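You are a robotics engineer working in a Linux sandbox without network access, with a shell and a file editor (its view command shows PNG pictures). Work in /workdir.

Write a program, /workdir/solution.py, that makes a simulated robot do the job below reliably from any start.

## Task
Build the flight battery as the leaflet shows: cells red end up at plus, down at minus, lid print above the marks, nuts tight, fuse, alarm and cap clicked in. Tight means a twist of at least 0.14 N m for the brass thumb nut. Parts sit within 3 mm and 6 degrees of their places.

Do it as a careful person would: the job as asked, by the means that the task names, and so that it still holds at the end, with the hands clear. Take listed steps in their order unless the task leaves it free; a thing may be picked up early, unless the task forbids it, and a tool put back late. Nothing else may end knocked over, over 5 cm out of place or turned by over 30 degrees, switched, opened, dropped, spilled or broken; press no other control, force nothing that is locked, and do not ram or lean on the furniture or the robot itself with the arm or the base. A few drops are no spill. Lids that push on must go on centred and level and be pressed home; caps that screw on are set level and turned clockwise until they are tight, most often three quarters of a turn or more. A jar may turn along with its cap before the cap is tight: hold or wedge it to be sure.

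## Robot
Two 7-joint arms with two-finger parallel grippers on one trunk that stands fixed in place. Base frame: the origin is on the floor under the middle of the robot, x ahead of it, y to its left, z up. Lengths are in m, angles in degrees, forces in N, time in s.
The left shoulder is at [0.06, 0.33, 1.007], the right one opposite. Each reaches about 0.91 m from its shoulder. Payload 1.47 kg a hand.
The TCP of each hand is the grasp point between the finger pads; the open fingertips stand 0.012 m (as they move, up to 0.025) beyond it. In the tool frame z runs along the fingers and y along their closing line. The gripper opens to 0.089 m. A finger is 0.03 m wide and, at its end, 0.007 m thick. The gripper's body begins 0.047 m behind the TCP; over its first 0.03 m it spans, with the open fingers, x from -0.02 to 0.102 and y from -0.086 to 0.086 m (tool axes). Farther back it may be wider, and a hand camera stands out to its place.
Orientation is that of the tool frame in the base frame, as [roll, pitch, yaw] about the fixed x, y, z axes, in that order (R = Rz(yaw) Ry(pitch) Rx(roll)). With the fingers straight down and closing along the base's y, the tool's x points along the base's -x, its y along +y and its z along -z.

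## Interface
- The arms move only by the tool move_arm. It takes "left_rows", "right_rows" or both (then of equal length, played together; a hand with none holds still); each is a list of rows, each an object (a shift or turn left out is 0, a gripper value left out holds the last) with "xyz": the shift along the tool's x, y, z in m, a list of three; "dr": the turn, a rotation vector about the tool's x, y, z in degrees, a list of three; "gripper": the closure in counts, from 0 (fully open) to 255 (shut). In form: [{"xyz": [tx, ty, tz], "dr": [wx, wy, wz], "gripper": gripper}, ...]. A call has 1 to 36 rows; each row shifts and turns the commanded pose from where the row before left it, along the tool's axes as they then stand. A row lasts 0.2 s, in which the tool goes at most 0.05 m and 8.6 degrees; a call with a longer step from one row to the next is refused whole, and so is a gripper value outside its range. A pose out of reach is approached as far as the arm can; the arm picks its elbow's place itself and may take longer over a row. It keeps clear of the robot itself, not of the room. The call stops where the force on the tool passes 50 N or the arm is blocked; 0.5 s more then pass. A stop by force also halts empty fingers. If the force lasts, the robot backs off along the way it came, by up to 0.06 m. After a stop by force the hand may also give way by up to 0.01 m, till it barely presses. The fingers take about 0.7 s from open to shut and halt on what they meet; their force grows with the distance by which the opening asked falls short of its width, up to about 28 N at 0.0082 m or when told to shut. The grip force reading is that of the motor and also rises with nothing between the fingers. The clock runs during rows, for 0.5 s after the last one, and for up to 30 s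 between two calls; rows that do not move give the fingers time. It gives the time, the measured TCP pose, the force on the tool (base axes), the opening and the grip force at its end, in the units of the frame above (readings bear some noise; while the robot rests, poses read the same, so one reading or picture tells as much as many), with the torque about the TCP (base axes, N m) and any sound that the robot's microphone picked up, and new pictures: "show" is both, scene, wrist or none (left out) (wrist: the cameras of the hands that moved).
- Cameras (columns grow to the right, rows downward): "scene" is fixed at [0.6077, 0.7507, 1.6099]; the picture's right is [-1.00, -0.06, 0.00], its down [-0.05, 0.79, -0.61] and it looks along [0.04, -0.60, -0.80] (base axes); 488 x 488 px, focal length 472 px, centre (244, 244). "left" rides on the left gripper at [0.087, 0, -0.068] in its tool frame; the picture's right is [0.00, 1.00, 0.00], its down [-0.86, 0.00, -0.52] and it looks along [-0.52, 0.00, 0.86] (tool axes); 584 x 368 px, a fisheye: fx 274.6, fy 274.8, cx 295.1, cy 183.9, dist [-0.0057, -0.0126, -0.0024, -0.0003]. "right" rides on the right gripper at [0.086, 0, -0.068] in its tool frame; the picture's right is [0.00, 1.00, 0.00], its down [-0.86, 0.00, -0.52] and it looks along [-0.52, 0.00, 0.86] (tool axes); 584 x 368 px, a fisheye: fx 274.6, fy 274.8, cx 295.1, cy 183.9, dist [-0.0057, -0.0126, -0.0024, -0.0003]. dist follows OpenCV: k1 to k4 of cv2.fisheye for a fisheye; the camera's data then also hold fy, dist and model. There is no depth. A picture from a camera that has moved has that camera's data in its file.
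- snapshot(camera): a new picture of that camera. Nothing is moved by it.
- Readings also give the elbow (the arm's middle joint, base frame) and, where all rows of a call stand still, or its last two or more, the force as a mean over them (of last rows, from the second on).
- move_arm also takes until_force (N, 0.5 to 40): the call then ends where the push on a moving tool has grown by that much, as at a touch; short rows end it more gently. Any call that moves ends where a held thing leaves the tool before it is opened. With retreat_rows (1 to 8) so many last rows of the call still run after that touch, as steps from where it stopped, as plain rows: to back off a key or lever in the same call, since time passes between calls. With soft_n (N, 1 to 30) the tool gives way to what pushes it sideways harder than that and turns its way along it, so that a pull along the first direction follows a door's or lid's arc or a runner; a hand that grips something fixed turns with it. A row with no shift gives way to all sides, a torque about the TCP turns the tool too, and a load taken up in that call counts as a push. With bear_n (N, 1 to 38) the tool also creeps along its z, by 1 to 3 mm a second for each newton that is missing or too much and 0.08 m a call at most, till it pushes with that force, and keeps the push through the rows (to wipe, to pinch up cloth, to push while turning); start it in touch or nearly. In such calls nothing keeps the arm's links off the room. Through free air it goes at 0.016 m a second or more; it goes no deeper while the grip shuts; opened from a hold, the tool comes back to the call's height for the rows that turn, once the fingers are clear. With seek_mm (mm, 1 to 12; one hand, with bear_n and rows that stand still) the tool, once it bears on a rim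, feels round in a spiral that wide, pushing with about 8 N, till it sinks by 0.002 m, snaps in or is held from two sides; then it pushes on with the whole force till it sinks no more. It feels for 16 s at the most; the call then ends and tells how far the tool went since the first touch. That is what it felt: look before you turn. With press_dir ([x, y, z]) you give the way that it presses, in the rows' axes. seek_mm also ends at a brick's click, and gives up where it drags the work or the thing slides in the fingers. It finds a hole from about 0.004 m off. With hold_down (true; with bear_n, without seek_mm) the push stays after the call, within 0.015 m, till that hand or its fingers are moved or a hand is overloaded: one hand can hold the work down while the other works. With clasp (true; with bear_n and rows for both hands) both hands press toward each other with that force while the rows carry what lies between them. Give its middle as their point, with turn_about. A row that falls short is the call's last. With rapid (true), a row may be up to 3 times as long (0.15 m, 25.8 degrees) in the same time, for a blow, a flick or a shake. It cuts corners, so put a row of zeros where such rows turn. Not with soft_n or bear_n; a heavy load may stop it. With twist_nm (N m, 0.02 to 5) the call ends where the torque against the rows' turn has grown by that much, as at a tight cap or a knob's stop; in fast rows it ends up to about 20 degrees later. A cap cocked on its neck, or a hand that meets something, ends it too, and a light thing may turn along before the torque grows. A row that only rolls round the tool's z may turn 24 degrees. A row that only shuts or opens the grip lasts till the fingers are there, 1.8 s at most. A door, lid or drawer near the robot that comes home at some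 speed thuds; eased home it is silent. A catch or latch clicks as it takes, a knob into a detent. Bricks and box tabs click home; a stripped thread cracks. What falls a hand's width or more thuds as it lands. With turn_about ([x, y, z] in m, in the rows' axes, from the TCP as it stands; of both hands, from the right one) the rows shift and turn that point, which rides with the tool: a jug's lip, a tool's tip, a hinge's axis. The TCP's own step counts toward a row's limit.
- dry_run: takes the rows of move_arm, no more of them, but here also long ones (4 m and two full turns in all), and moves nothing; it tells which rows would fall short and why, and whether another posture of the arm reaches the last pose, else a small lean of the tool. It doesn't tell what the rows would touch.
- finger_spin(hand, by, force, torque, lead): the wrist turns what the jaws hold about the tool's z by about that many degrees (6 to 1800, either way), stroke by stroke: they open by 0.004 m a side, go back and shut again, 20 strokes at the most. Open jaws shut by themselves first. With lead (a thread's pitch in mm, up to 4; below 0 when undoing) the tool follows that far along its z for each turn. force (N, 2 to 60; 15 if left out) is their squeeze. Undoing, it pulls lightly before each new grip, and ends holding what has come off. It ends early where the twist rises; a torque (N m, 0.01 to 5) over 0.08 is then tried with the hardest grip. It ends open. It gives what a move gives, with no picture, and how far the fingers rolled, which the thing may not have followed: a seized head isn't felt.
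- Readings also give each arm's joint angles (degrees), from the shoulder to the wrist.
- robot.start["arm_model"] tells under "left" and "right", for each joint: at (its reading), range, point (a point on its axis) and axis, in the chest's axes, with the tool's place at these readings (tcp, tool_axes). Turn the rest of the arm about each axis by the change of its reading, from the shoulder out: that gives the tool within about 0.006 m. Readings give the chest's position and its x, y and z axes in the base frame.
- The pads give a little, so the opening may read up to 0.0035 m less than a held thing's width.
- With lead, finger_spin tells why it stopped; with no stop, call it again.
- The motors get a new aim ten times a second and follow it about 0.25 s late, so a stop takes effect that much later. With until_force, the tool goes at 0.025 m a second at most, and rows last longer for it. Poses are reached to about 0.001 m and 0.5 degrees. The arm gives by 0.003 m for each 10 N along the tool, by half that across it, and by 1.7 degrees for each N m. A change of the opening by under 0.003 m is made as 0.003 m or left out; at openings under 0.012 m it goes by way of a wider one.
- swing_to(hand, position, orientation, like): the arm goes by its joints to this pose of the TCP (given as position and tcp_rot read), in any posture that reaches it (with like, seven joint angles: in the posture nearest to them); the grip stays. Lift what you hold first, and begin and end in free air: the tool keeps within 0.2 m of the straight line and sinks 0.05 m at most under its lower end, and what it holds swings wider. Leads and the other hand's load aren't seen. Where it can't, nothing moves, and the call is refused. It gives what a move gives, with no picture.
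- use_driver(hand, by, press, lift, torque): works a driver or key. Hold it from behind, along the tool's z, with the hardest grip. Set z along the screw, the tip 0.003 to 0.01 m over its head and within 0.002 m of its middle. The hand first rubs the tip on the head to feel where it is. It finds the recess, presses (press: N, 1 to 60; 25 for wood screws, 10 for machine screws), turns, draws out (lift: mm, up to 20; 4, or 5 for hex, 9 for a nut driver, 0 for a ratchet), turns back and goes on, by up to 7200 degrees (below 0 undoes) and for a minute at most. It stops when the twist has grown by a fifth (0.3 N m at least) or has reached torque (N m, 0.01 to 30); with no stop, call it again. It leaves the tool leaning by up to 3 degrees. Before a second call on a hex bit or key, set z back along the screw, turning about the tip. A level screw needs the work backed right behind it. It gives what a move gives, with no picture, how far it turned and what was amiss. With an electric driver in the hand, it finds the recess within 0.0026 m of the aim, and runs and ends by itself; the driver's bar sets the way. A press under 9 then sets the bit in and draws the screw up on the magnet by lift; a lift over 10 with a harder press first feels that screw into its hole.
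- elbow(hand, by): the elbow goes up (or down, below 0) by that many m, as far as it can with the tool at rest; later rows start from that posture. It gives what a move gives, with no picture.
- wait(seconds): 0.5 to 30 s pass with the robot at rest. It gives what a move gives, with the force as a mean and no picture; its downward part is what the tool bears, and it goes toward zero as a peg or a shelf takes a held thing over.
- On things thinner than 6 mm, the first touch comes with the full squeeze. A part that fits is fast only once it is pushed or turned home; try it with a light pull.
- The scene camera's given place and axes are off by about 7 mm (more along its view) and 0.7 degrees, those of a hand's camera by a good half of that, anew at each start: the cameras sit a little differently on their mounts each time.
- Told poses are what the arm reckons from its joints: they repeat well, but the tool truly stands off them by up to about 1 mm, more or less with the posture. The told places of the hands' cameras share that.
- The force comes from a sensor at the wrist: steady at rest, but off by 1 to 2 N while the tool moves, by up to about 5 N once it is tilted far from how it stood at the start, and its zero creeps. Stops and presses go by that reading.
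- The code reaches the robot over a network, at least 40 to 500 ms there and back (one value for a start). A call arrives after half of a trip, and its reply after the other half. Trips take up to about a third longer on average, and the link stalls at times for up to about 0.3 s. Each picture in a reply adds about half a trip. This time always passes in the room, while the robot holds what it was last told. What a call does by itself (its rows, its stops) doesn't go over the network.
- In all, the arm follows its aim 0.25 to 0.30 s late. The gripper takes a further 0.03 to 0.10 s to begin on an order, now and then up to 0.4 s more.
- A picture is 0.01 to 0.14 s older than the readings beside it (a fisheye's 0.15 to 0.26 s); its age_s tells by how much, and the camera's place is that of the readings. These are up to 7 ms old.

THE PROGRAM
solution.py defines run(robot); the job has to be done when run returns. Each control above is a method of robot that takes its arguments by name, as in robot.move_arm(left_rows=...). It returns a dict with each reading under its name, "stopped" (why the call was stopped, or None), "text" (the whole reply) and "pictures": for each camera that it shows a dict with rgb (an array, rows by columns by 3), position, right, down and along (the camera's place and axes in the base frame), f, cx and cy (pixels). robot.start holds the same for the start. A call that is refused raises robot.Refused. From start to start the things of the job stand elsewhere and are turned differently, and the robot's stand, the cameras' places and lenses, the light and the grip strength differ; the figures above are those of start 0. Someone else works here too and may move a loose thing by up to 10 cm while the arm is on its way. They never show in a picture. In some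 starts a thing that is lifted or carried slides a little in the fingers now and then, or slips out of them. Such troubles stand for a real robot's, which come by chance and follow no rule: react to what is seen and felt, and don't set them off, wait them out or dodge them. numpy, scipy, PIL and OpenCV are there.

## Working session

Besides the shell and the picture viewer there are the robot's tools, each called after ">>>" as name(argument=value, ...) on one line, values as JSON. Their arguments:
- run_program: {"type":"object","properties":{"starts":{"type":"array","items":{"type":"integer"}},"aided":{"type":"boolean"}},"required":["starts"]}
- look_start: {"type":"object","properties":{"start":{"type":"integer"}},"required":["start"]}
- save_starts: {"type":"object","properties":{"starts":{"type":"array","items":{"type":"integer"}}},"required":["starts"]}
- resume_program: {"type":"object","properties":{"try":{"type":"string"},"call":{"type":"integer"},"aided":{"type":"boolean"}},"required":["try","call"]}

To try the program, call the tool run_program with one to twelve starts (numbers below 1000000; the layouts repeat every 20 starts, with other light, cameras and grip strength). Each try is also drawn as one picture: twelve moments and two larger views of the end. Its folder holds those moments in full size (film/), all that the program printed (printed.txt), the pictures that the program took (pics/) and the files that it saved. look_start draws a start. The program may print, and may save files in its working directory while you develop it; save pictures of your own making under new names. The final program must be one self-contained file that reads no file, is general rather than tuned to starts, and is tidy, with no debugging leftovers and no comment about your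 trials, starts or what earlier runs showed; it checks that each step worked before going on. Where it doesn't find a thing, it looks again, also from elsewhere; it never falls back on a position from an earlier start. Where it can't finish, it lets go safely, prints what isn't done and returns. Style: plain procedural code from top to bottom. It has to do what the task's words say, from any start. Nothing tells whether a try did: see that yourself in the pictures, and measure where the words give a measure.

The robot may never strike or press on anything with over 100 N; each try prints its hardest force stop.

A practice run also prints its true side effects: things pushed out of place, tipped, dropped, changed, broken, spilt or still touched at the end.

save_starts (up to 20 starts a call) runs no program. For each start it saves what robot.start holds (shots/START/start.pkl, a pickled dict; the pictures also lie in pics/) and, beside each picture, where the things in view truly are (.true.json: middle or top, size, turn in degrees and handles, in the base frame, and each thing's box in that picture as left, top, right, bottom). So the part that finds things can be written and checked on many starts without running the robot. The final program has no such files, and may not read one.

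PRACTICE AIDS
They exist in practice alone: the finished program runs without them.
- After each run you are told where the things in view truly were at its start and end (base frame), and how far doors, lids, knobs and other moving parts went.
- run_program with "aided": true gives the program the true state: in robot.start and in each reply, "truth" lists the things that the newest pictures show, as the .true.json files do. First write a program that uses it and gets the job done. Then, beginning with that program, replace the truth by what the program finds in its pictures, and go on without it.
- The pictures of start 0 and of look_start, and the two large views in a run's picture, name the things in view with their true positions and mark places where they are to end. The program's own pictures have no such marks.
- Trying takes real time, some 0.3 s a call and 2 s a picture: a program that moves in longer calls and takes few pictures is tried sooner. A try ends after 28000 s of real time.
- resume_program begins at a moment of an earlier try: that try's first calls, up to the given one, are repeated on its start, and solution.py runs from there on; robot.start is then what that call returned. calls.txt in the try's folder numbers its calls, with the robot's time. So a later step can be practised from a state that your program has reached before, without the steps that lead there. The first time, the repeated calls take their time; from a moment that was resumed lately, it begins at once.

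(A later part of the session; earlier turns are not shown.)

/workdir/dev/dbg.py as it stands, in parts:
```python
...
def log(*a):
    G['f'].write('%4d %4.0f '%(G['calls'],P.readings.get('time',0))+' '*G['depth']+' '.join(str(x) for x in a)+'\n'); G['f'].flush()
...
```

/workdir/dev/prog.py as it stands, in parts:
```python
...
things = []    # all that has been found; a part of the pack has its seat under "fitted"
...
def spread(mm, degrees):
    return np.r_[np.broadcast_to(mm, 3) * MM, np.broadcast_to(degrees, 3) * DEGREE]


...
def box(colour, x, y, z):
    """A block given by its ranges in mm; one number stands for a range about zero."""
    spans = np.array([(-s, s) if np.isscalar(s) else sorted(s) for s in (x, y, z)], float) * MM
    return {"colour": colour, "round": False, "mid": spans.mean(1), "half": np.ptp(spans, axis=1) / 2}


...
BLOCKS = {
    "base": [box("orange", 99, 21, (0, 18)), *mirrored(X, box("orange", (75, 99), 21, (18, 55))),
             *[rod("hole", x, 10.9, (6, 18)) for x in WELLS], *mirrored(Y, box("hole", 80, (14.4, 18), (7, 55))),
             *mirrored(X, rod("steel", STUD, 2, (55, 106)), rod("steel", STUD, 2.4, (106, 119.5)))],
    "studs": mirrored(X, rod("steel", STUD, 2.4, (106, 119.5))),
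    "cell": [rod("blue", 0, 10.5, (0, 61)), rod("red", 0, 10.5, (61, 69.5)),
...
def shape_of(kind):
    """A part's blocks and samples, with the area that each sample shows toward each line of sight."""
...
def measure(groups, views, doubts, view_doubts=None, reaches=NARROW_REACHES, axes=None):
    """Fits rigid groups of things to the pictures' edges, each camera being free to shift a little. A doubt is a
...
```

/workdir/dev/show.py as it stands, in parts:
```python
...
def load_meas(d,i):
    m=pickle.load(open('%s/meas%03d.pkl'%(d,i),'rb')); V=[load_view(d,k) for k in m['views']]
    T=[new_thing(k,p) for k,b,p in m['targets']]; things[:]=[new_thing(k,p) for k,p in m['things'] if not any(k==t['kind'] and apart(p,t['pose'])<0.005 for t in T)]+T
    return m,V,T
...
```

```bash
cd /workdir/dev; cat src/g_task.py; cat t48.py
```

```text
# ---------------------------------------------------------------- the base

def read_marks(base, views):
    """Which wells are marked plus, from -x on, once the base's pose has the marks toward -y. None if unseen."""
    patch = np.moveaxis(np.mgrid[-7:7.1:1, -21:-20, 3:15.1:1], 0, -1).reshape(-1, 3) * MM
    for view, angle in product(views, (0, 180)):
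        pose = base["pose"] @ frame(rotation=turn(Z, angle))
        points = carry(pose, patch + np.outer(WELLS, X)[:, None] * MM)
        eye, pixels = view["camera"][:3, 3], pixels_of(view, points)
        if (unit(eye - pose[:3, 3]) @ pose[:3, 1] < -0.35 and in_picture(view, pixels).all()
                and not blocked(eye, points.reshape(-1, 3), all_but(base) + view["hands"]).any()):
            red, green, _ = np.moveaxis(np.log(sample(view["rgb"], pixels) + 8.0), 2, 0)
            mark = green < np.median(green) - 0.2
            if (mark.mean(1) > 0.04).all():
                base["pose"] = pose
                return list(((red - green - np.median(red - green)) * mark).sum(1) / mark.sum(1) > 0.1)
    return None


def find_marks(robot):
    """Looks at the base's long sides in turn until its marks are read, and begins the pack with it."""
    base, = require(of_kind("base"), "the base is not to be seen")
    spot = carry(base["pose"], 0.01 * Z)
    for side, hand in product(sorted((base["pose"][:3, 1], -base["pose"][:3, 1]), key=lambda side: side[0]), HANDS):
        marks = spot + 0.023 * side + np.outer(WELLS, base["pose"][:3, 0]) * MM
        park(robot, OTHER[hand])
        if take_viewpoint(robot, hand, viewpoints(hand, spot, 0.18, lambda sights: -8 * sights @ unit(side + 0.7 * Z),
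                                                  marks, things)):
            views = pictures(robot, hand)
            require(is_there([base], views, PACK_DOUBT, 0.42), "the base is not where it was")
            if plus := read_marks(base, views):
                base["fitted"] = None
                return plus
    raise Setback("the base's marks are not to be seen")


def site_for(base, movable):
    """The best pose for the base, crosswise in front of the robot where both hands reach all of it,
    and those of the movable parts that lie in the way there. None if there is no room."""
    places = resting_places(base, [turn(Z, yaw) for yaw in range(50, 131, 10)],
                            list(product(np.arange(0.565, 0.63, 0.015), np.arange(-0.09, 0.091, 0.015))),
                            0.008, all_but(base, *movable))
    best, site = np.inf, None
    for pose, room in places:
        cost = np.linalg.norm(pose[:2, 3] - (0.61, 0)) + 0.08 * abs(pose[0, 0]) - min(room, 0.04)
        if cost < best:
            rooms = [gap(base["shape"], pose, cloud_of([thing]), 0.05) for thing in movable]
            cost += sum(0.06 if room < 0.028 else 0.05 - room for room in rooms)
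            if cost < best:
                best, site = cost, (pose, [thing for thing, room in zip(movable, rooms) if room < 0.028])
    return site


def bring_base_near(robot):
    """Clears a site for the base and sets it there. Without a site it stays where it is."""
    base, = require(of_kind("base"), "the base is not to be seen")
    small = [thing for thing in things if is_small(thing)]
    if site := site_for(base, small) or site_for(base, small + of_kind("grid") + of_kind("lid")):
        pose, in_the_way = site
        for thing in in_the_way:
            views = inspect(robot, thing)
            choices = staging_choices(thing, Z, pose[:3, 3], 0.17 if is_small(thing) else 0.24)
            transfer(robot, thing, views, plan_transfer(thing, *choices))
        views, goals = inspect(robot, base), np.array([pose, pose @ frame(rotation=turn(Z, 180))])
        transfer(robot, base, views, plan_transfer(base, goals, np.zeros(2)))
    inspect(robot, base)
    return True


# ---------------------------------------------------------------- the rack

def borne_by(rack):
    plate = rack["shape"]["blocks"][0]
    return [thing for thing in all_but(rack)
            if (np.abs(carry(inverse(rack["pose"]), middle_of(thing))) < plate["half"])[:2].all()]


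def slide_rack(robot, rack, cost_of, angle=0):
    homes.setdefault("rack", rack["pose"])
    require(slide(robot, rack, borne_by(rack), cost_of, angle), "the rack cannot be slid")


def draw_rack_near(robot, panel):
    """Slides the rack nearer if it holds this panel out of an upright hand's reach: a leaning hand would wedge
    the panel in its holder. Gives whether it did."""
    rack, = require(of_kind("rack"), "the rack is not to be seen")
    upright = [thing for thing in borne_by(rack) if thing["kind"] == "panel" and abs(thing["pose"][2, 2]) > 0.95]
    if not any(thing is panel for thing in upright) or beyond_reach(middle_of(panel)) < 6 * MM:
        return False
    slide_rack(robot, rack, lambda shift: np.linalg.norm(shift) + sum(
        5 * beyond_reach(middle_of(thing) + shift) for thing in upright))
    return True


def put_rack_back(robot):
    """Gives whether the rack lies as it did; if not, slides it there."""
    rack, = require(of_kind("rack"), "the rack is not to be seen")
    home = homes.get("rack", rack["pose"])
    angle = twist_between(rack["pose"], home)[5] / DEGREE
    if apart(rack["pose"], home) < 0.02 and abs(angle) < 10:
        return True
    slide_rack(robot, rack, lambda shift: apart(shifted(rack["pose"], shift), home), np.clip(angle, -45, 45))
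    return False


# ---------------------------------------------------------------- fitting

# How high over its seat a part is set right on its way in, in mm; the last is just over the rim that takes it.
STATIONS = {"cell": (76, 17), "grid": (55,), "link": (10,), "panel": (54,), "lid": (30,), "nut": (18,),
            "fuse": (13,), "alarm": (11,), "cap": (12,)}
# How high over its seat a part stays until it is spun or pressed home.
PROUD = {"nut": 4 * MM, "fuse": 4.5 * MM, "alarm": 2 * MM, "cap": 2 * MM}
# How much higher than that it has surely passed the last rim, where that is more than 2.3 mm.
PAST_RIM = {"cell": 6 * MM, "panel": 7 * MM}
PITCH = 0.8 * MM
TIGHT = 0.2  # N m


def seat(kind, host, x, y, z, inverted=False):
    return {"kind": kind, "host": host, "pose": frame(np.array([x, y, z]) * MM, turn(Y, 180 * inverted))}


def seats_of(plus):
    """The parts' places in the leaflet's order, each on the part that takes it."""
    return [*[seat("cell", "base", x, 0, 6 if up else 76, not up) for x, up in zip(WELLS, plus)],
            seat("grid", "base", 0, 0, 71), *[seat("link", "grid", x, 0, 5) for x in WINDOWS],
            *[seat("panel", "base", 0, y, 7) for y in (-16.2, 16.2)], seat("lid", "base", 0, 0, 96),
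            *[seat("nut", "lid", x, 0, 12) for x in (-STUD, STUD)],
            *[seat(plug, "lid", x, 0, 20) for plug, x in SOCKETS.items()]]


def over(place, local, height):
    """The pose that high over a seat, for a part whose pose on its host is given."""
    return shifted(host_of(place)["pose"] @ local, height * Z)


def side_step(place):
    """Where a long part is held while it is set right, so that it does not hide the pack from its hand's camera."""
    across = host_of(place)["pose"][:3, 1]
    if place["kind"] == "panel":
        return across * place["pose"][1, 3]
    return across * np.sign(across[0]) * 0.04 * (place["kind"] in ("grid", "lid"))


def watch(robot, hand, place, local):
    """Brings the other hand's camera to where it sees the held part and its seat from the side."""
    thing, other = holding[hand]["thing"], OTHER[hand]
    height = STATIONS[thing["kind"]][-1] * MM
    marks = carry(over(place, local, height), thing["shape"]["skin"])
    if thing["kind"] != "panel":
        marks = marks[marks[:, 2] < marks[:, 2].min() + 0.012]
    marks = marks[::max(len(marks) // 30, 1)]
    spot, stand = marks.mean(0) + 0.01 * Z, tool_for(hand, over(place, local, height))
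    working = [{**hand_thing(hand), "pose": shifted(stand, shift)} for shift in (side_step(place), 0 * Z, -height * Z)]
    own = unit(((stand @ CAMERA)[:3, 3] - spot) * (1, 1, 0))

    def wish(sights):
        return 3 * np.abs(sights[:, 2] - 0.5) + 5 * (unit(sights * (1, 1, 0)) @ own) ** 2

    return take_viewpoint(robot, other, viewpoints(other, spot, 0.15 + 0.3 * thing["shape"]["radius"], wish, marks,
                                                   all_but(thing) + working[:1], working))


def follow_studs(views):
    """Moves the pack by what the tips of its studs show, in pictures that have just been measured."""
    before = of_kind("base")[0]["pose"]
    studs, views = new_thing("studs", before), [{**view, "camera": view["refined"]} for view in views]
    (good, count), = measure([[studs]], views, [spread((0.7, 0.7, 0.1), 0.03)], [spread(0.02, 0.01)] * len(views), (3, 2, 2))
    for thing in things:
        if "fitted" in thing and good > 0.4 * count:
            thing["pose"] = studs["pose"] @ inverse(before) @ thing["pose"]


def misfit(thing, goal):
    """How far aside of a goal the worst corner of a thing is."""
    corners = thing["shape"]["corners"]
    return np.linalg.norm((carry(thing["pose"], corners) - carry(goal, corners))[:, :2], axis=1).max()


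def align(robot, hands, place, local, height):
    """Measures the held part against the pack, and moves it until it stands right at that height."""
    hand, kind = hands[0], place["kind"]
    thing, grip = holding[hand]["thing"], holding[hand]["grip"]
    for again in range(4):
        goal = shifted(over(place, local, height), side_step(place))
        if again and misfit(thing, goal) < 1.5 * MM:
            break
        require(not move(robot, hand, tool_for(hand, goal), pace=8 * MM), "the hand met something")
        views = pictures(robot, *hands)
        shares = measure_held(hand, views, [pack_with(host_of(place))], [PACK_DOUBT])
        require(shares[0] > 0.3, f"the {kind} is not to be seen in the fingers")
        require(shares[1] > 0.4, "the pack is not where it was")
        if kind in ("grid", "lid", "nut"):
            follow_studs(views)
        require(hand_room(grip["width"] + 2 * MM, tool_for(hand, over(place, local, 0)), cloud_of(all_but(thing))) > -MM,
                f"the {kind} has slid too far in the fingers")


def offer(robot, hand, place, local):
    """Carries the held part to the pack, high enough to miss it if it has been shifted, and then down to just
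    over its seat. Gives the hands whose cameras watch it."""
    thing, heights = holding[hand]["thing"], np.array(STATIONS[place["kind"]]) * MM
    for again in (False, True):
        goal = shifted(over(place, local, heights[0]), side_step(place))
        extra = max(0.14 - height_of(thing["shape"], goal), 0.02)
        behind = max(host_of(place)["pose"][0, 3] + 0.04 - goal[0, 3], 0) * X * (place["kind"] == "panel")
        stand = tool_for(hand, goal)
        require(any(travel(robot, hand, raised(hand, shifted(stand, shift), height))
                    for shift, height in ((behind, extra), (0, extra), (0, extra + 0.03), (0, 0.015))),
                "there is no clear way to the pack")
        if again or is_there(pack_with(), pictures(robot, hand), PACK_DOUBT):
            break
        find_pack(look_over_table(robot, 0))
    if behind.any():
        move(robot, hand, shifted(stand, (tool(hand)[2, 3] - stand[2, 3]) * Z))
    hands = (hand, OTHER[hand]) if watch(robot, hand, place, local) else (hand,)
    align(robot, hands, place, local, heights[0] + 0.012)
    if len(heights) > 1:
        move(robot, hand, tool_for(hand, over(place, local, heights[0])), pace=5 * MM)
        require(not move(robot, hand, tool_for(hand, over(place, local, heights[1])), pace=4 * MM, until_force=5),
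                f"the {place['kind']} met something on its way in")
    return hands


def height_over(thing, place):
    return thing["pose"][2, 3] - over(place, place["pose"], 0)[2, 3]


def has_snapped():
    return any("snap" in sound or "click" in sound for sound in sounds)


def press(robot, hand, home, rim, most):
    """Pushes a plug down, harder step by step, till it snaps in or stays as high as a rim. The arm bends aside
    under the load and would tip the pack, so each step gives way to that. Gives how high over its home the tool got."""
    aim = commanded(hand)
    unloaded = np.array(note(robot.wait(seconds=0.5))[hand + "_contact_force"])
    for _ in range(40):
        force, height = readings[hand + "_contact_force"] - unloaded, tool(hand)[2, 3] - home
        if has_snapped() or force[2] > (9 if height > rim else most) or height < -2.5 * MM:
            break
        aims[hand], aim = aim, shifted(aim, np.r_[0.25 * force[:2], -1.2] * MM)
        move(robot, hand, aim)
    aims[hand] = aim
    move(robot, hand, tool(hand), pace=3 * MM)
    return height


def lower_in(robot, hands, place, local):
    """Lowers the held part into its place, trying a little aside where it meets a rim."""
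    hand, kind = hands[0], place["kind"]
    height, rest = STATIONS[kind][-1] * MM, PROUD.get(kind, 0)
    rim = rest + PAST_RIM.get(kind, 2.3 * MM)
    steps = host_of(place)["pose"][:3, :3] * (1.35 if kind == "panel" else 0.45, 0.45, 0) * MM
    for attempt in range(14):
        if attempt % 2 == 0:
            align(robot, hands, place, local, height)
        aside = steps @ turn(Z, 137 * attempt) @ X * (max(attempt - 1, 0) / 2) ** 0.7
        stand = shifted(tool_for(hand, over(place, local, height)), aside)
        move(robot, hand, stand, pace=8 * MM)
        move(robot, hand, shifted(stand, (rest - height - 3 * MM) * Z), pace=max(MM, height / 33), until_force=4)
        left = height_over(holding[hand]["thing"], place)
        if kind in SOCKETS:
            left = press(robot, hand, stand[2, 3] - height, rim, 26)
        if left < rim:
            return
        move(robot, hand, stand, pace=4 * MM)
    raise Setback(f"the {kind} does not go in")


def sits(thing, place, views, doubts, proud=0.0):
    """Measures a part that has been let go. Gives whether it stands straight on its seat, or up to so much higher."""
    height = np.clip(height_over(thing, place), 0, proud)
    pack, middle = pack_with(host_of(place)), frame(thing["shape"]["middle"])
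    thing["pose"] = over(place, place["pose"], height)
    (good, count), _ = measure([[thing], pack], views, [spread(1.5, 2), PACK_DOUBT], doubts[:len(views)], WIDE_REACHES)
    error = twist_between(over(place, place["pose"], 0) @ middle, thing["pose"] @ middle)
    return (good > 0.4 * count and np.linalg.norm(error[:2]) < 2.5 * MM and np.linalg.norm(error[3:]) < 6 * DEGREE
            and -2.5 * MM < height_over(thing, place) < proud + 2.3 * MM)


def seen_to_sit(robot, thing, place, proud=0.0):
    return sits(thing, place, close_views(robot, thing, 2), [spread(1, 0.3)] * 2, proud)


# ---------------------------------------------------------------- making fast

def stand_over(robot, thing, place, height, opening):
    """Brings the handier arm upright over a part that stands in its place. Gives that hand, and the tool pose
    that has the fingertips so high over the part's lower end."""
    along = host_of(place)["pose"][:3, 0]
    heading, spot = np.degrees(np.arctan2(along[1], along[0])), thing["pose"][:3, 3] + (height + 0.07) * Z
    poses = [frame(spot, pointing(heading + angle, 0)) for angle in (0, 180)]
    options = [(strain(angles) + 3 * stretch(hand, pose), hand, pose) for hand, pose in product(HANDS, poses)
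               if (angles := posture(hand, pose)) is not None]
    for _, hand, pose in sorted(options, key=lambda option: option[0]):
        park(robot, OTHER[hand])
        set_opening(robot, hand, 0.06)
        if travel(robot, hand, pose):
            proud = np.clip(height_over(thing, place), 0, PROUD[thing["kind"]])
            require(sits(thing, place, pictures(robot, hand), VIEW_DOUBTS, PROUD[thing["kind"]]),
                    f"the {thing['kind']} is not in its place")
            set_opening(robot, hand, opening)
            stand = frame(over(place, place["pose"], proud + height + tip_at(opening))[:3, 3], pose[:3, :3])
            move(robot, hand, shifted(stand, 0.02 * Z), pace=0.01)
            return hand, stand
    raise Setback("there is no clear way to the pack")


def spin(robot, nut, place, degrees):
    """Spins a nut on its stud by so much at the most. Gives whether it came tight."""
    hand, stand = stand_over(robot, nut, place, 6 * MM, 0.036)
    reached, tight = feel_way(robot, hand, stand) < 2 * MM, False
    aims.pop(hand, None)
    while reached and degrees > 100 and not tight:
        reply = note(robot.finger_spin(hand=hand, by=min(degrees, 1080), force=15, torque=TIGHT, lead=PITCH / MM))
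        degrees -= min(degrees, 1080)
        tight = "rose to the torque" in (reply["stopped"] or "")
    let_go(robot, hand, 0.036)
    require(reached, "the fingers do not get round the nut")
    return tight


def run_down(robot, nut, place):
    """Spins a nut nearly down to the lid, as one tight nut alone would lever the lid's other end up.
    Gives whether it went down."""
    for _ in range(3):
        if height_over(nut, place) > 1.8 * MM:
            spin(robot, nut, place, 360 * (min(height_over(nut, place), PROUD["nut"]) - 0.8 * MM) / PITCH)
            nut["pose"] = over(place, place["pose"], 1.5 * MM)
            require(seen_to_sit(robot, nut, place, PROUD["nut"]), "the nut is not on its stud")
    return height_over(nut, place) < 2.5 * MM


def tighten_nuts(robot):
    one, other = of_kind("nut")
    for nut in (one, other, one):
        require(spin(robot, nut, nut["fitted"], 2160), "a nut does not come tight")
    return all(seen_to_sit(robot, nut, nut["fitted"]) for nut in (one, other))


def press_home(robot, plug, place):
    """Pushes a plug down with the shut fingertips. Gives whether it snapped in."""
    hand, stand = stand_over(robot, plug, place, plug["shape"]["edges"][0][:, 2].max(), 0)
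    home = stand[2, 3] - np.clip(height_over(plug, place), 0, PROUD[plug["kind"]])
    move(robot, hand, stand, pace=1 * MM, until_force=4)
    press(robot, hand, home, np.inf, 36)
    rise(robot, hand, 0.04)
    return has_snapped()


def make_fast(robot, thing, place):
    """Spins or presses home what needs it, and takes the part into the pack."""
    kind = thing["kind"]
    if kind == "nut":
        thing["placed"] = run_down(robot, thing, place)
        require(thing["placed"], "the nut does not take the thread")
    elif kind in SOCKETS:
        thing["placed"] = has_snapped() or press_home(robot, thing, place)
        require(thing["placed"], f"the {kind} does not click in")
        thing["pose"] = over(place, place["pose"], 0)
    thing["fitted"] = place
    return True


# ---------------------------------------------------------------- the job

def insert(robot, plan, place, local):
    """Fits the held part and looks whether it sits. One that slips out over its seat is looked for there first."""
    hand, kind = plan["hand"], place["kind"]
    thing = holding[hand]["thing"]
    try:
        hands = offer(robot, hand, place, local)
        lower_in(robot, hands, place, local)
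    except Setback:
        if hand not in holding and misfit(thing, over(place, local, 0)) < 8 * MM:
            things.append({**thing, "pose": over(place, local, PROUD.get(kind, 0))})
        raise
    let_go(robot, hand, plan["release"])
    require(kind in SOCKETS and has_snapped() or sits(thing, place, pictures(robot, *hands), VIEW_DOUBTS, PROUD.get(kind, 0)),
            f"the {kind} does not sit in its place")


def advance(robot, place):
    """Takes the handiest loose part for a seat and fits it, or sets it where a better grip can be had.
    Gives whether the seat is filled."""
    kind, up, host = place["kind"], place["pose"][2, :3], host_of(place)["pose"]
    loose = require([thing for thing in of_kind(kind) if "fitted" not in thing], f"no loose {kind} is to be seen")
    thing = min(loose, key=lambda thing: angle_between(thing["pose"][2, :3], up) / 100 + middle_of(thing)[0]
                + 0.1 * thing.get("tries", 0) - 9 * over_pack(middle_of(thing)))
    thing["tries"], thing["up"], before = thing.get("tries", 0) + 1, up, thing["pose"]
    if thing.pop("placed", True) and sameness(kind, before, host @ place["pose"]) < 0.012:
        if seen_to_sit(robot, thing, place, PROUD.get(kind, 0)):
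            return make_fast(robot, thing, place)
        thing["pose"] = before
    if kind == "panel" and draw_rack_near(robot, thing):
        return False
    views, goals = inspect(robot, thing), host @ place["pose"] @ symmetries(kind)
    way_in = side_step(place) + (STATIONS[kind][0] + 25) * MM * Z
    fallen = not is_small(thing) and (abs(thing["pose"][2, 2]) < 0.95 if kind == "panel" else thing["pose"][2, 2] < 0.7)
    plan = plan_transfer(thing, goals, np.zeros(len(goals)), way_in)
    staging, promising = (None, False) if plan or fallen else plan_staging(thing, up, goals, way_in)
    if plan:
        pick(robot, thing, plan, views)
    elif not promising and not is_small(thing) and (plans := plan_handover(thing, goals, way_in)):
        hand_over(robot, thing, views, *plans)
        plan = plans[1]
    else:
        if staging:
            transfer(robot, thing, views, staging)
        elif not make_room(robot, thing):
            drag(robot, thing)
        thing["tries"] -= 2
        return False
    insert(robot, plan, place, inverse(host) @ plan["goal"])
    return make_fast(robot, thing, place)


def free_hands(robot):
    """Sets down what is held and withdraws both arms."""
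    for hand in HANDS:
        if hand in holding:
            put_away(robot, hand)
    for hand in HANDS:
        if not is_parked(hand):
            travel(robot, hand, raised(hand, tool(hand), 0.05), False)
    for hand in HANDS * 2:
        park(robot, hand)


def persist(robot, step, *arguments):
    """Repeats a step until it gives its result. After a setback the hands are freed and the table is looked
    over again, each time from a little elsewhere."""
    trouble = None
    shunned.clear()
    for attempt in range(20):
        try:
            if trouble:
                free_hands(robot)
                take_stock(robot, 0.035 * (attempt % 3 - 1))
                trouble = None
            if result := step(robot, *arguments):
                return result
        except (Setback, robot.Refused) as setback:
            trouble = setback
    raise Setback(trouble or "it does not get any further")


def get_bearings(robot):
    """Finds how the cameras sit, and then what lies on the table."""
    free_hands(robot)
    for hand in HANDS:
        require(hand in mounts or calibrate_camera(robot, hand), f"the {hand} camera does not show its fingers")
    for aside in (0, 0.035, -0.035):
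        if any(len(of_kind(kind)) < count for kind, count in STOCK.items()):
            take_stock(robot, aside)
    return True


def check_plug(robot, plug):
    """Gives whether a plug is seen to be home still, if need be after another push."""
    if seen_to_sit(robot, plug, plug["fitted"]):
        return True
    sounds.clear()
    return press_home(robot, plug, plug["fitted"])


def build(robot, seats):
    last_nut = [place for place in seats if place["kind"] == "nut"][-1]
    for place in seats:
        if not any(thing.get("fitted") is place for thing in things):
            persist(robot, advance, place)
            if place is last_nut:
                persist(robot, tighten_nuts)
    persist(robot, put_rack_back)
    for kind in SOCKETS:
        persist(robot, check_plug, *of_kind(kind))


def run(robot):
    note(robot.start)
    try:
        persist(robot, get_bearings)
        persist(robot, bring_base_near)
        build(robot, seats_of(persist(robot, find_marks)))
    except Setback as setback:
        fitted = [thing["kind"] for thing in pack_parts()]
        missing = [f"{count - fitted.count(kind)} {kind}" for kind, count in STOCK.items()
                   if kind not in BOARDS and fitted.count(kind) < count]
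        print(f"Not done: {setback}. Still to fit: {', '.join(missing) or 'nothing'}.")
    for _ in range(2):
        try:
            return free_hands(robot)
        except Setback:
            for hand in list(holding):
                feel_way(robot, hand, shifted(tool(hand), -0.2 * Z), 3)
                let_go(robot, hand, min(readings[hand + "_gripper_width"] + 0.012, OPEN))
from show import *
import dbg, prog as P, re
cases=[]
for d in sorted(glob.glob('/workdir/runs/037_*')):
    ids=[int(m) for m in re.findall(r'measure#(\d+) grasp alarm',open(d+'/log.txt').read())]
    m,V,T=load_meas(d,ids[1]); cases.append((list(things),V,T[0]))
def test(a=11.8,b=6.8,top=19.6,r=4.3,x=5.8,h=21.4,ta=8.6,tb=2,lo=-6.2):
    BLOCKS['alarm']=[box("black", a, b, (0, top)), box("white", ta, tb, (lo, 0)),*mirrored(X, rod("white", x, r, (top, h)))]; shape_of.cache_clear(); sh=shape_of('alarm'); out=[]
    for th,V,t in cases:
        f={**t,'shape':sh}; things[:]=[o for o in th if o is not t]
        (g,c),=measure([[f]],V,[spread(2,3)],[spread(0.5,0.2)]*len(V),reaches=(3,2,1.5)); out.append(g/c)
    return np.mean(out)
print('base %.3f'%test())
for k,vs in dict(a=(11.2,11.5,12.1),b=(6.2,6.5,7.1),top=(18.6,19.1,20.1),r=(4.0,4.6,4.9),x=(5.5,6.1),h=(20.6,22,22.6),lo=(-5.6,-6.8),ta=(8.2,9),tb=(1.6,2.4)).items():
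    print(k,[(v,round(test(**{k:v}),3)) for v in vs],flush=True)
```

```bash
cd /workdir/dev; cat > t52.py <<'EOF'
from show import *
import dbg, prog as P, re
cases=[]
for d in sorted(glob.glob('/workdir/runs/037_*')):
    ids=[int(m) for m in re.findall(r'measure#(\d+) grasp cap',open(d+'/log.txt').read())]
    m,V,T=load_meas(d,ids[1]); cases.append((list(things),V,T[0]))
def test(a=9.3,b=5,top=16,ta=6.8,tb=2.4,lo=-7):
    BLOCKS['cap']=[box("yellow", a, b, (0, top)), box("yellow", ta, tb, (lo, 0))]; shape_of.cache_clear(); sh=shape_of('cap'); out=[]
    for th,V,t in cases:
        f={**t,'shape':sh}; things[:]=[o for o in th if o is not t]
        (g,c),=measure([[f]],V,[spread(2,3)],[spread(0.5,0.2)]*len(V),reaches=(3,2,1.5)); out.append(g/c)
    return np.mean(out)
print('base %.3f'%test())
for k,vs in dict(a=(8.7,9,9.6,10),b=(4.6,5.4,5.7,6,6.3),top=(15,15.5,16.5,17),lo=(-6,-6.5,-7.5,-8),ta=(6.4,7.2),tb=(2,2.8)).items():
    print(k,[(v,round(test(**{k:v}),3)) for v in vs],flush=True)
EOF
time python3 t52.py; grep -h "cap" /workdir/runs/03[47]_*/log.txt | grep -i "grasp(" | head -30
```

```text
base 0.726
a [(8.7, np.float64(0.598)), (9, np.float64(0.668)), (9.6, np.float64(0.714)), (10, np.float64(0.618))]
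b [(4.6, np.float64(0.701)), (5.4, np.float64(0.697)), (5.7, np.float64(0.665)), (6, np.float64(0.63)), (6.3, np.float64(0.613))]
top [(15, np.float64(0.665)), (15.5, np.float64(0.704)), (16.5, np.float64(0.696)), (17, np.float64(0.641))]
lo [(-6, np.float64(0.72)), (-6.5, np.float64(0.739)), (-7.5, np.float64(0.679)), (-8, np.float64(0.65))]
ta [(6.4, np.float64(0.727)), (7.2, np.float64(0.688))]
tb [(2, np.float64(0.724)), (2.8, np.float64(0.707))]
1216 2182   > grasp(cap[ 613.3 -225.6  753. ] up[-0.  1.  0.] yaw123.7 m0.83 f0.87 plan(right c12.9 X place lean 0 open 34/34))
1251 2252   > grasp(cap[ 670.  -210.1  753. ] up[ 0.  1. -0.] yaw-119.5 m0.83 f0.87 plan(left c6.8 X place lean 30 open 28/28))
1164 2204   > grasp(cap[ 644.3 -258.1  753. ] up[-0.  1. -0.] yaw-5.2 m0.86 f0.60 plan(right c6.1 X place lean 29 open 34/28))
1424 2371   > grasp(cap[ 651.5 -284.4  759.5] up[-0. -0.  1.] yaw90.3 m0.80 f0.70 plan(right c0.1 Y place lean 0 open 26/26))
1276 2303   > grasp(cap[ 662.1 -196.3  753. ] up[ 0.  1. -0.] yaw-126.3 m0.82 f0.91 plan(right c11.0 X place lean 89 open 23/23))
1314 2309   > grasp(cap[ 608.2 -246.7  753. ] up[-0. -1. -0.] yaw45.1 m0.82 f0.79 plan(left c6.3 X place lean 29 open 34/28))
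1196 2468   > grasp(cap[ 600.2 -322.4  753. ] up[-0. -1. -0.] yaw-28.8 m0.77 f0.80 plan(right c6.7 X place lean 30 open 34/28))
1098 1922   > grasp(cap[ 612.2 -330.2  753. ] up[ 0. -1. -0.] yaw171.7 m0.86 f0.79 plan(right c16.0 Z place lean 0 open 39/39))
1130 1978   > grasp(cap[ 700.1 -180.8  745. ] up[ 0.  1. -0.] yaw-60.3 m0.86 f0.79 plan(right c8.8 X place lean 36 open 23/28))
1245 2157   > grasp(cap[ 595.9 -221.   753. ] up[-0.  1.  0.] yaw-52.1 m0.82 f0.81 plan(right c10.2 X place lean 30 open 34/28))
1194 2163   > grasp(cap[ 706.1 -308.2  753. ] up[ 0.  1. -0.] yaw118.1 m0.89 f0.77 plan(right c9.4 X place lean 89 open 34/23))
1305 2741   > grasp(cap[ 673.4 -277.7  753. ] up[0. 1. 0.] yaw-117.0 m0.83 f0.88 plan(left c8.2 X place lean 36 open 34/28))
1579 2835   > grasp(cap[ 654.  -239.2  753. ] up[-0. -1. -0.] yaw91.3 m0.88 f0.79 plan(right c7.1 X place lean 30 open 34/28))
1265 2240   > grasp(cap[ 655.2 -342.1  753. ] up[-0.  1. -0.] yaw60.3 m0.83 f0.72 plan(right c13.7 X place lean 0 open 34/34))
1305 2313   > grasp(cap[ 549.4 -149.9  745. ] up[-0.  1.  0.] yaw-120.1 m0.83 f0.72 plan(left c6.7 X place lean 30 open 34/28))
1251 2147   > grasp(cap[ 616.3 -142.9  753. ] up[-0. -1.  0.] yaw113.1 m0.86 f0.80 plan(right c14.4 Z place lean 6 open 39/39))
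1286 2208   > grasp(cap[ 580.7 -420.6  745. ] up[ 0.  1. -0.] yaw-59.6 m0.86 f0.80 plan(right c9.1 X place lean 90 open 34/23))
1283 2660   > grasp(cap[ 707.9 -219.2  753. ] up[-0.  1. -0.] yaw65.4 m0.88 f0.84 plan(right c7.9 X place lean 90 open 34/23))
1351 2396   > grasp(cap[ 728.6 -345.8  753. ] up[ 0.  1. -0.] yaw-149.4 m0.85 f0.81 plan(right c6.9 X place lean 30 open 34/28))
1316 2467   > grasp(cap[ 664.  -238.3  753. ] up[-0.  1. -0.] yaw152.1 m0.88 f0.78 plan(right c8.7 X place lean 83 open 34/23))
1787 2906   > grasp(cap[ 652.7 -157.1  753. ] up[ 0.  1. -0.] yaw148.9 m0.84 f0.73 plan(right c8.5 X place lean 90 open 34/23))
1219 2362   > grasp(cap[ 611.9 -116.7  753. ] up[-0.  1.  0.] yaw-56.3 m0.86 f0.80 plan(left c7.9 X place lean 24 open 23/23))
1528 2597   > grasp(cap[ 645.5 -275.6  759.5] up[-0.  0.  1.] yaw-87.0 m0.81 f0.68 plan(right c0.2 Y place lean 0 open 26/26))
1675 2816   > grasp(cap[577.9  57.4 745. ] up[ 0.  1. -0.] yaw157.0 m0.78 f0.70 plan(left c20.4 Z place lean 54 open 39/28))
1713 2891   > grasp(cap[549.8 120.1 745. ] up[0. 1. 0.] yaw-120.3 m0.78 f0.70 plan(right c6.8 X place lean 30 open 34/28))
real	0m7.065s
user	0m6.986s
sys	0m0.057s
```

```bash
cd /workdir/dev; cat dbg.py; cat k.sh sb.sh att.py; grep -n "cap" /workdir/runs/037_start618/log.txt | head -60 | cut -c1-220
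```

```text
# development wrapper: tracing, saved pictures with the model's state, checkpoints for resume_program
import os; os.environ['OMP_NUM_THREADS']=os.environ['OPENBLAS_NUM_THREADS']='1'
import sys,pickle,time,shutil,traceback,json,resource
import numpy as np, cv2
cv2.setNumThreads(1)
import prog as P
np.set_printoptions(precision=2,suppress=True,linewidth=200)
G={'calls':0,'depth':0,'view':0,'meas':0,'seats':None}
def log(*a):
    G['f'].write('%4d %4.0f '%(G['calls'],P.readings.get('time',0))+' '*G['depth']+' '.join(str(x) for x in a)+'\n'); G['f'].flush()
def fmt(x):
    if isinstance(x,dict):
        if 'shape' in x and 'pose' in x:
            R=x['pose'][:3,:3]; return '%s%s up%s yaw%.1f'%(x['kind'],np.round(P.middle_of(x)*1000,1),np.round(R[2],2),np.degrees(np.arctan2(R[1,0],R[0,0])))+(' m%.2f f%.2f'%(x['match'],x['fit']) if 'match' in x else '')
        if 'grip' in x: g=x['grip']; return 'plan(%s c%.1f %s place lean %d open %d/%d)'%(x['hand'],x['cost'],'XYZ'[g['axis'].argmax()],P.angle_between(-(x['goal']@g['pose'])[:3,2],P.Z),x['opening']*1000,x['release']*1000)
        if 'host' in x: return 'seat(%s %s)'%(x['kind'],np.round(x['pose'][:3,3]*1000))
        return '{}'
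    if isinstance(x,np.ndarray):
        if x.shape==(4,4): return 'P%s z%s x%s'%(np.round(x[:3,3]*1000,1),np.round(x[:3,2],2),np.round(x[:3,0],2))
        return str(x.tolist() if x.size<7 and x.dtype==int else np.round(x,4).tolist()) if x.size<7 else 'arr'
    if isinstance(x,(list,tuple)): return '['+','.join(fmt(y) for y in x[:7])+']'
    if isinstance(x,(float,np.floating)): return '%.4f'%x
    if isinstance(x,(str,bool,int,np.bool_)) or x is None: return str(x)
    return ''
class Robot:
    def __init__(s,r): s.r=r; s.Refused=r.Refused; s.start=r.start
    def __getattr__(s,n):
        def call(**kw):
            G['calls']+=1
            try: r=getattr(s.r,n)(**kw)
            except s.r.Refused as e:
                G['calls']-=1; log('REFUSED',n,str(e)[:30],P.joints(kw['hand']).round() if 'like' in kw else '',np.round(kw.get('like',0))); raise
            if n=='swing_to': open('swings.txt','a').write('%s %s %s %s\n'%(kw['hand'] in P.holding,P.joints(kw['hand']).round(),np.round(kw['like']),np.round(r[kw['hand']+'_joint angles'])))
            if n!='snapshot':
                h=kw.get('hand') or ('left' if 'left_rows' in kw else 'right')
                extra=[l for l in r['text'].split('\n') if l and not l.startswith(('left_','right_','chest','time')) and 'joints allow' not in l]
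                if r['stopped'] or extra or abs(r[h+'_contact_force'][2])>5 or 'until_force' in kw or 'bear_n' in kw or n=='finger_spin' or 'gripper' in (kw.get(h+'_rows') or [{}])[0]:
                    log('.',n,h,np.round(np.array(r[h+'_position'])*1000,1),'F',r[h+'_contact_force'],'T',r[h+'_wrist_torque'],'w%.1f'%(r[h+'_gripper_width']*1000),(r['stopped'] or '').replace('the force on the tool changed by as much as was asked; the commanded pose now lies on the row\'s line, as far along as the tool got','TOUCH'),' | '.join(extra).replace(r['stopped'] or '@','')[:500])
            return r
        return call
def strip(t): return {k:v for k,v in t.items() if k!='shape'}
def trace(name,enter=True):
    f=getattr(P,name)
    def g(*a,**k):
        s='%s(%s)'%(name,' '.join(x for x in (fmt(x) for x in a) if x and x not in('{}',) and not x.startswith('[{}')))
        if name in CHECK: checkpoint(name,a)
        if enter: log('>',s)
        G['depth']+=1; t0=time.process_time()
        try: r=f(*a,**k)
        except P.Setback as e:
            if not hasattr(e,'seen'): e.seen=1; log('SETBACK',name,e)
            raise
        finally: G['depth']-=1
        log('<',name if enter else s,'=',fmt(r),'%.0fs'%(time.process_time()-t0) if time.process_time()-t0>2 else '')
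        return r
    setattr(P,name,g)
CHECK=('advance','free_hands','insert','bring_base_near','find_marks','tighten_nuts','make_fast')
def checkpoint(name,a):
    shapes=[t.pop('shape') for t in P.things]
    try: pickle.dump({'things':P.things,'holding':P.holding,'mounts':P.mounts,'whites':P.whites,'readings':P.readings,'aims':P.aims,'homes':P.homes,'sounds':P.sounds,'seats':G['seats'],'name':name,'args':a[1:]},open('state%04d.pkl'%G['calls'],'wb'))
    finally:
        for t,s in zip(P.things,shapes): t['shape']=s
def restore(path):
    s=pickle.load(open(path,'rb'))
    P.things[:]=s['things']
    for t in P.things: t['shape']=P.shape_of(t['kind'])
    for k in('holding','mounts','whites','readings','aims','homes'): getattr(P,k).clear(); getattr(P,k).update(s.get(k,{}))
    G['seats']=s['seats']; return s
def patch():
    pictures,measure,build=P.pictures,P.measure,P.build
    def pics(robot,*hands):
        views=pictures(robot,*hands)
        for v in views:
            G['view']+=1; v['id']=G['view']
            pickle.dump({**{k:x for k,x in v.items() if k not in('rgb','hands')},'png':cv2.imencode('.png',v['rgb'])[1],'hands':[(h['pose'],P.readings[n+'_gripper_width']) for h,n in zip(v['hands'],(v['hand'],P.OTHER[v['hand']]))],'things':[(t['kind'],t['pose']) for t in P.things]},open('view%03d.pkl'%v['id'],'wb'))
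        log('views',[(v['id'],v['hand'][0]) for v in views]); return views
    def meas(groups,views,*a,**k):
        caller=sys._getframe(1).f_code.co_name
        if caller in('sharpened',): return measure(groups,views,*a,**k)
        targets=[g[0] for g in groups]
        before=[t['pose'] for t in targets]; r=measure(groups,views,*a,**k); G['meas']+=1
        pickle.dump({'views':[v['id'] for v in views],'targets':[(t['kind'],b,t['pose']) for t,b in zip(targets,before)],'things':[(t['kind'],t['pose']) for t in P.all_but(*targets)],'args':a,'refined':[v['refined'] for v in views],'riders':[[t['kind'] for t in g[1:]] for g in groups]},open('meas%03d.pkl'%G['meas'],'wb'))
        log('measure#%d'%G['meas'],caller,'; '.join('%s %d/%d d%s r%s'%(t['kind'],*f,(P.middle_of(t)-P.carry(b,t['shape']['middle']))*1000,np.degrees(P.turn_vector(t['pose'][:3,:3]@b[:3,:3].T)).round(1)) for t,b,f in zip(targets,before,r)))
        return r
    def bld(robot,seats): G['seats']=seats; return build(robot,seats)
    P.pictures,P.measure,P.build=pics,meas,bld
    for n in open('/workdir/dev/trace.txt').read().split():
        if hasattr(P,n.lstrip('-')): trace(n.lstrip('-'),not n.startswith('-'))
    travel=P.travel
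    def trav(robot,hand,goal,*a):
        r=travel(robot,hand,goal,*a)
        if not r: log('travel FAILED',hand,fmt(goal))
        return r
    P.travel=trav
def run(robot,hook=None):
    G['f']=open('log.txt','w'); shutil.copy('/workdir/dev/prog.py','prog_used.py'); patch(); r=Robot(robot); t0=time.time()
    try:
        if hook: hook(r)
        else: P.run(r)
    except SystemExit: log('exit')
    except Exception: log(traceback.format_exc()); print(traceback.format_exc()[-600:])
    log('END real %.0f cpu %.0f mem %d'%(time.time()-t0,time.process_time(),resource.getrusage(resource.RUSAGE_SELF).ru_maxrss/1000))
def resume(path,fix=None):
    def hook(r):
        s=restore(path); G['calls']=int(path[-8:-4]); P.note({k:v for k,v in r.start.items() if k!='arm_model'})
        if fix and fix(r,s): return
        if s['name'] in('bring_base_near','find_marks'):
            if s['name']=='bring_base_near': P.persist(r,P.bring_base_near)
            G['seats']=P.seats_of(P.persist(r,P.find_marks))
        elif s['name']=='insert':
            t=P.holding[s['args'][0]['hand']]['thing']; P.insert(r,*s['args']); P.make_fast(r,t,s['args'][1])
        elif s['name']=='free_hands': P.free_hands(r); P.take_stock(r,0)
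        elif s['name']=='tighten_nuts': P.persist(r,P.tighten_nuts)
        P.build(r,G['seats']); P.free_hands(r)
    return hook
#!/bin/bash
# k.sh RUN_START from to [width]: key events only
f=$(ls -d ../runs/${1/_/*start})/log.txt
awk -v a=$2 -v b=$3 '$1+0>=a && $1+0<=b' $f | grep "SETBACK\|DROP\|> pick\|> drag\|> hand_over\|> set_down\|< plan_hand\|< plan_stag\|< search\|travel FAILED\|heard\|> put_away\|> slide_rack\|Error" | sed -E 's/^ *([0-9]+) +[0-9]+ +/\1 /; s/ m[-0-9.]+ f[0-9.]+//g; s/(-?[0-9]+)\.[0-9]([] ])/\1\2/g; s/ +/ /g; s/plan_staging\(.*\) =/stage =/; s/plan_handover\(.*\) = \[?(None|plan).*/handover \1/; s/search\([a-z]+ \[[^=]*=/search/; s/ open [0-9/]+//; s/ F \[.*heard/ heard/' | cut -c1-${4:-130}
#!/bin/bash
# sb.sh RUN : setbacks per start
for d in ../runs/$1*; do echo "== ${d##*/} $(tail -1 $d/log.txt | sed -E 's/ +/ /g') refused $(grep -c REFUSED $d/log.txt)"; grep "SETBACK\|Traceback\|DROP" $d/log.txt | sed -E 's/^ *([0-9]+) +[0-9]+ +SETBACK /\1 /' | awk '{k=$0; sub(/^[0-9]+ /,"",k); if(k==p){n++} else {if(p!="")printf "%s%s; ",f,(n>1?" x" n:""); f=$0;n=1;p=k}} END{printf "%s%s\n",f,(n>1?" x" n:"")}'; done
import sys,glob,re,collections
out=collections.defaultdict(list)
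for pat in sys.argv[1:]:
  for d in sorted(glob.glob('/workdir/runs/%s*'%pat)):
    kind=None
    for l in open(d+'/log.txt'):
        m=re.search(r'> lower_in\(.*seat\((\w+)',l)
        if m: kind=m[1]; n=0
        elif kind and '< height_over' in l: n+=1
        elif kind and ('< lower_in' in l or 'SETBACK' in l): out[kind].append(str(n)+('!' if 'SETBACK' in l else '')); kind=None
for k,v in out.items(): print(k,' '.join(v))
44:  54   64  < search(cap [0.7, 0.0] 1) = cap[ 646.9 -276.4  764.8] up[ 0.82 -0.21 -0.54] yaw77.1 m0.85 f0.52 
1127:1035 1622  measure#145 is_there cap 137/279 d[ 0.07  0.04 -0.16] r[-0.  -0.3  0.5]
1134:1035 1622  < search(cap [0.7, 0.0] 1) = cap[ 646.  -275.6  761.9] up[-0.03  0.15  0.99] yaw94.8 m0.81 f0.68 
1636:1511 2571 > advance(seat(cap [39.  0. 20.]))
1637:1511 2571  > inspect(cap[ 646.  -275.6  761.9] up[-0.03  0.15  0.99] yaw94.8 m0.81 f0.68)
1643:1528 2597  < plan_transfer(cap[ 645.5 -275.6  759.5] up[-0.  0.  1.] yaw-87.0 m0.81 f0.68 arr [0.0, 0.0] [0.0, 0.0, 0.037]) = plan(right c0.2 Y place lean 0 open 26/26) 2s
1644:1528 2597  > pick(cap[ 645.5 -275.6  759.5] up[-0.  0.  1.] yaw-87.0 m0.81 f0.68 plan(right c0.2 Y place lean 0 open 26/26))
1645:1528 2597   > grasp(cap[ 645.5 -275.6  759.5] up[-0.  0.  1.] yaw-87.0 m0.81 f0.68 plan(right c0.2 Y place lean 0 open 26/26))
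1648:1532 2604    measure#205 grasp cap 64/102 d[-0.43 -0.4   0.48] r[ 0.8 -0.1  0.2]
1649:1532 2604    measure#206 grasp cap 320/513 d[-0.18  0.21  1.69] r[ 0.1 -1.3  0.6]
1656:1539 2616  > insert(plan(right c0.2 Y place lean 0 open 26/26) seat(cap [39.  0. 20.]) P[39.  0. 20.] z[0. 0. 1.] x[-1.  0. -0.])
1657:1539 2616   > offer(right seat(cap [39.  0. 20.]) P[39.  0. 20.] z[0. 0. 1.] x[-1.  0. -0.])
1660:1544 2623    > watch(right seat(cap [39.  0. 20.]) P[39.  0. 20.] z[0. 0. 1.] x[-1.  0. -0.])
1662:1546 2630    > align([right,left] seat(cap [39.  0. 20.]) P[39.  0. 20.] z[0. 0. 1.] x[-1.  0. -0.] 0.0240)
1664:1550 2632     measure#208 measure_held cap 89/172 d[-0.09  0.03  0.88] r[ 0.3 -0.3  0.1]; lid 389/419 d[-0.06  0.02  0.03] r[-0.  -0.   0.1]
1666:1550 2632     measure#209 measure_held cap 41/107 d[ 0.25  0.32 -0.18] r[-2.4  1.9  0.1]; lid 387/417 d[-0.08  0.06  0.06] r[-0.  -0.   0.1]
1667:1550 2632     < misfit(cap[614.5  39.  885.6] up[-0.01  0.    1.  ] yaw-129.2 m0.81 f0.68 P[614.6  38.6 880. ] z[-0.  0.  1.] x[-0.63 -0.78  0.  ]) = 0.0005 
1670:1550 2632   > lower_in([right,left] seat(cap [39.  0. 20.]) P[39.  0. 20.] z[0. 0. 1.] x[-1.  0. -0.])
1671:1550 2632    > align([right,left] seat(cap [39.  0. 20.]) P[39.  0. 20.] z[0. 0. 1.] x[-1.  0. -0.] 0.0120)
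1673:1554 2635     measure#210 measure_held cap 111/172 d[-1.97 -2.42 -0.7 ] r[ 0.2 -0.2 -0.1]; lid 360/390 d[ 0.14 -0.12  0.24] r[-0.  -0.   0.1]
1675:1554 2635     measure#211 measure_held cap 35/69 d[ 0.58  0.68 -1.11] r[-0.   0.  -0.1]; lid 371/412 d[-0.02 -0.21 -0.  ] r[-0. -0.  0.]
1676:1554 2635     < misfit(cap[612.9  37.4 872. ] up[-0.01 -0.    1.  ] yaw-128.9 m0.81 f0.68 P[614.7  38.4 868.2] z[-0.  0.  1.] x[-0.63 -0.78  0.  ]) = 0.0022 
1678:1558 2638     measure#212 measure_held cap 90/174 d[-1.15 -1.32 -1.44] r[-0.  -0.1 -0.1]; lid 355/388 d[0.02 0.09 0.42] r[-0. -0.  0.]
1680:1558 2638     measure#213 measure_held cap 40/80 d[ 0.49  0.73 -0.74] r[ 0.8 -0.6  0.2]; lid 362/402 d[-0.2  -0.06  0.09] r[-0. -0. -0.]
1681:1558 2638     < misfit(cap[613.9  37.1 871.7] up[-0. -0.  1.] yaw-128.9 m0.81 f0.68 P[614.8  38.5 868.4] z[-0.  0.  1.] x[-0.63 -0.78  0.  ]) = 0.0017 
1683:1562 2641     measure#214 measure_held cap 88/175 d[-0.61 -0.66 -1.11] r[ 0.7 -0.7 -0.1]; lid 353/387 d[-0.17 -0.03  0.3 ] r[-0.  -0.  -0.1]
1685:1562 2641     measure#215 measure_held cap 44/96 d[ 0.01  0.12 -0.45] r[-1.5  1.3  0.2]; lid 360/395 d[-0.26 -0.09 -0.08] r[-0.  -0.  -0.1]
1686:1562 2641     < misfit(cap[614.1  38.4 871.6] up[-0.01  0.01  1.  ] yaw-128.9 m0.81 f0.68 P[614.7  38.3 868.3] z[-0.  0.  1.] x[-0.63 -0.78  0.  ]) = 0.0007 
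1689:1564 2646    < height_over(cap[615.1  38.8 861.4] up[-0. -0.  1.] yaw-128.8 m0.81 f0.68 seat(cap [39.  0. 20.])) = 0.0007 
1717:1593 2671    < height_over(cap[618.1  41.4 861.3] up[-0.03  0.01  1.  ] yaw-128.8 m0.81 f0.68 seat(cap [39.  0. 20.])) = 0.0005 
1718:1593 2671    measure#216 sits cap 70/226 d[0.39 0.35 2.66] r[-0.8  0.4 -1. ]; lid 392/432 d[ 0.2   0.67 -0.56] r[-0.  -0.  -0.2]
1719:1593 2671   < sits(cap[618.1  41.4 861.3] up[-0.03  0.01  1.  ] yaw-128.8 m0.81 f0.68 seat(cap [39.  0. 20.]) [[0.0001, 0.0001, 0.0001, 0.0009, 0.0009, 0.0009],[0.0015, 0.0015, 0.0015, 0.0052, 0.0052, 0.0052]] 0.002
1720:1593 2671   SETBACK insert the cap does not sit in its place
1736:1625 2715  measure#219 is_there cap 93/279 d[0.09 0.24 0.08] r[0.6 0.3 0.1]
1740:1625 2715  < search(cap [0.7, 0.0] 1) = cap[632.8  59.1 856.6] up[-1.    0.06 -0.01] yaw146.2 m0.78 f0.70 
1743:1625 2715 > advance(seat(cap [39.  0. 20.]))
1744:1625 2715  > inspect(cap[632.8  59.1 856.6] up[-1.    0.06 -0.01] yaw146.2 m0.78 f0.70)
1750:1638 2738  < plan_transfer(cap[632.9  59.2 856.4] up[-1.    0.02 -0.01] yaw163.6 m0.78 f0.70 arr [0.0, 0.0] [0.0, 0.0, 0.037]) = None 4s
1751:1638 2738   < plan_transfer(cap[632.9  59.2 856.4] up[-1.    0.02 -0.01] yaw163.6 m0.78 f0.70 arr arr) = None 12s
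1752:1638 2738  < plan_staging(cap[632.9  59.2 856.4] up[-1.    0.02 -0.01] yaw163.6 m0.78 f0.70 [0.0, 0.0, 1.0] arr [0.0, 0.0, 0.037]) = [None,False] 12s
1753:1638 2738  > make_room(cap[632.9  59.2 856.4] up[-1.    0.02 -0.01] yaw163.6 m0.78 f0.70)
1755:1638 2738  > drag(cap[632.9  59.2 856.4] up[-1.    0.02 -0.01] yaw163.6 m0.78 f0.70)
1762:1648 2779 > advance(seat(cap [39.  0. 20.]))
1763:1648 2779  > inspect(cap[568.9 195.2 856.4] up[-1.    0.02 -0.01] yaw163.6 m0.78 f0.70)
1768:1661 2796   < search(cap [0.5689, 0.1952, 0.8564] 0.1400) = cap[578.2  57.2 746.1] up[-0.1   0.99  0.05] yaw156.8 m0.66 f0.77 
1774:1675 2816  < plan_transfer(cap[577.9  57.4 745. ] up[ 0.  1. -0.] yaw157.0 m0.78 f0.70 arr [0.0, 0.0] [0.0, 0.0, 0.037]) = None 
1775:1675 2816   < plan_transfer(cap[577.9  57.4 745. ] up[ 0.  1. -0.] yaw157.0 m0.78 f0.70 arr arr) = plan(left c20.4 Z place lean 54 open 39/28) 5s
1776:1675 2816   < plan_transfer(cap[550. 120. 745.] up[0. 1. 0.] yaw-120.0 m0.78 f0.70 arr [0.0, 0.0] [0.0, 0.0, 0.037]) = plan(right c6.8 X place lean 30 open 34/28) 5s
1777:1675 2816  < plan_staging(cap[577.9  57.4 745. ] up[ 0.  1. -0.] yaw157.0 m0.78 f0.70 [0.0, 0.0, 1.0] arr [0.0, 0.0, 0.037]) = [plan(left c20.4 Z place lean 54 open 39/28),True] 10s
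1778:1675 2816  > pick(cap[577.9  57.4 745. ] up[ 0.  1. -0.] yaw157.0 m0.78 f0.70 plan(left c20.4 Z place lean 54 open 39/28))
1779:1675 2816   > grasp(cap[577.9  57.4 745. ] up[ 0.  1. -0.] yaw157.0 m0.78 f0.70 plan(left c20.4 Z place lean 54 open 39/28))
1782:1681 2839    measure#222 grasp cap 94/121 d[-0.59 -0.02  1.28] r[ 0.5 -0.1  0.3]
1783:1681 2839    measure#223 grasp cap 402/554 d[-0.51  0.1   1.62] r[ 0.7 -0.9 -0.5]
1793:1695 2862   measure#224 measure_held cap 65/88 d[ 0.64  0.99 -1.52] r[ 2.2 -1.3  0.1]
1795:1695 2862   measure#225 measure_held cap 28/98 d[-2.1  -3.28  0.29] r[ 1.4 -0.9  0.1]
1803:1700 2870 > advance(seat(cap [39.  0. 20.]))
1804:1700 2870  > inspect(cap[549.9 119.8 744.5] up[ 0.01  1.   -0.01] yaw-119.9 m0.78 f0.70)
1810:1713 2891  < plan_transfer(cap[549.8 120.1 745. ] up[0. 1. 0.] yaw-120.3 m0.78 f0.70 arr [0.0, 0.0] [0.0, 0.0, 0.037]) = plan(right c6.8 X place lean 30 open 34/28) 5s
1811:1713 2891  > pick(cap[549.8 120.1 745. ] up[0. 1. 0.] yaw-120.3 m0.78 f0.70 plan(right c6.8 X place lean 30 open 34/28))
1812:1713 2891   > grasp(cap[549.8 120.1 745. ] up[0. 1. 0.] yaw-120.3 m0.78 f0.70 plan(right c6.8 X place lean 30 open 34/28))
```

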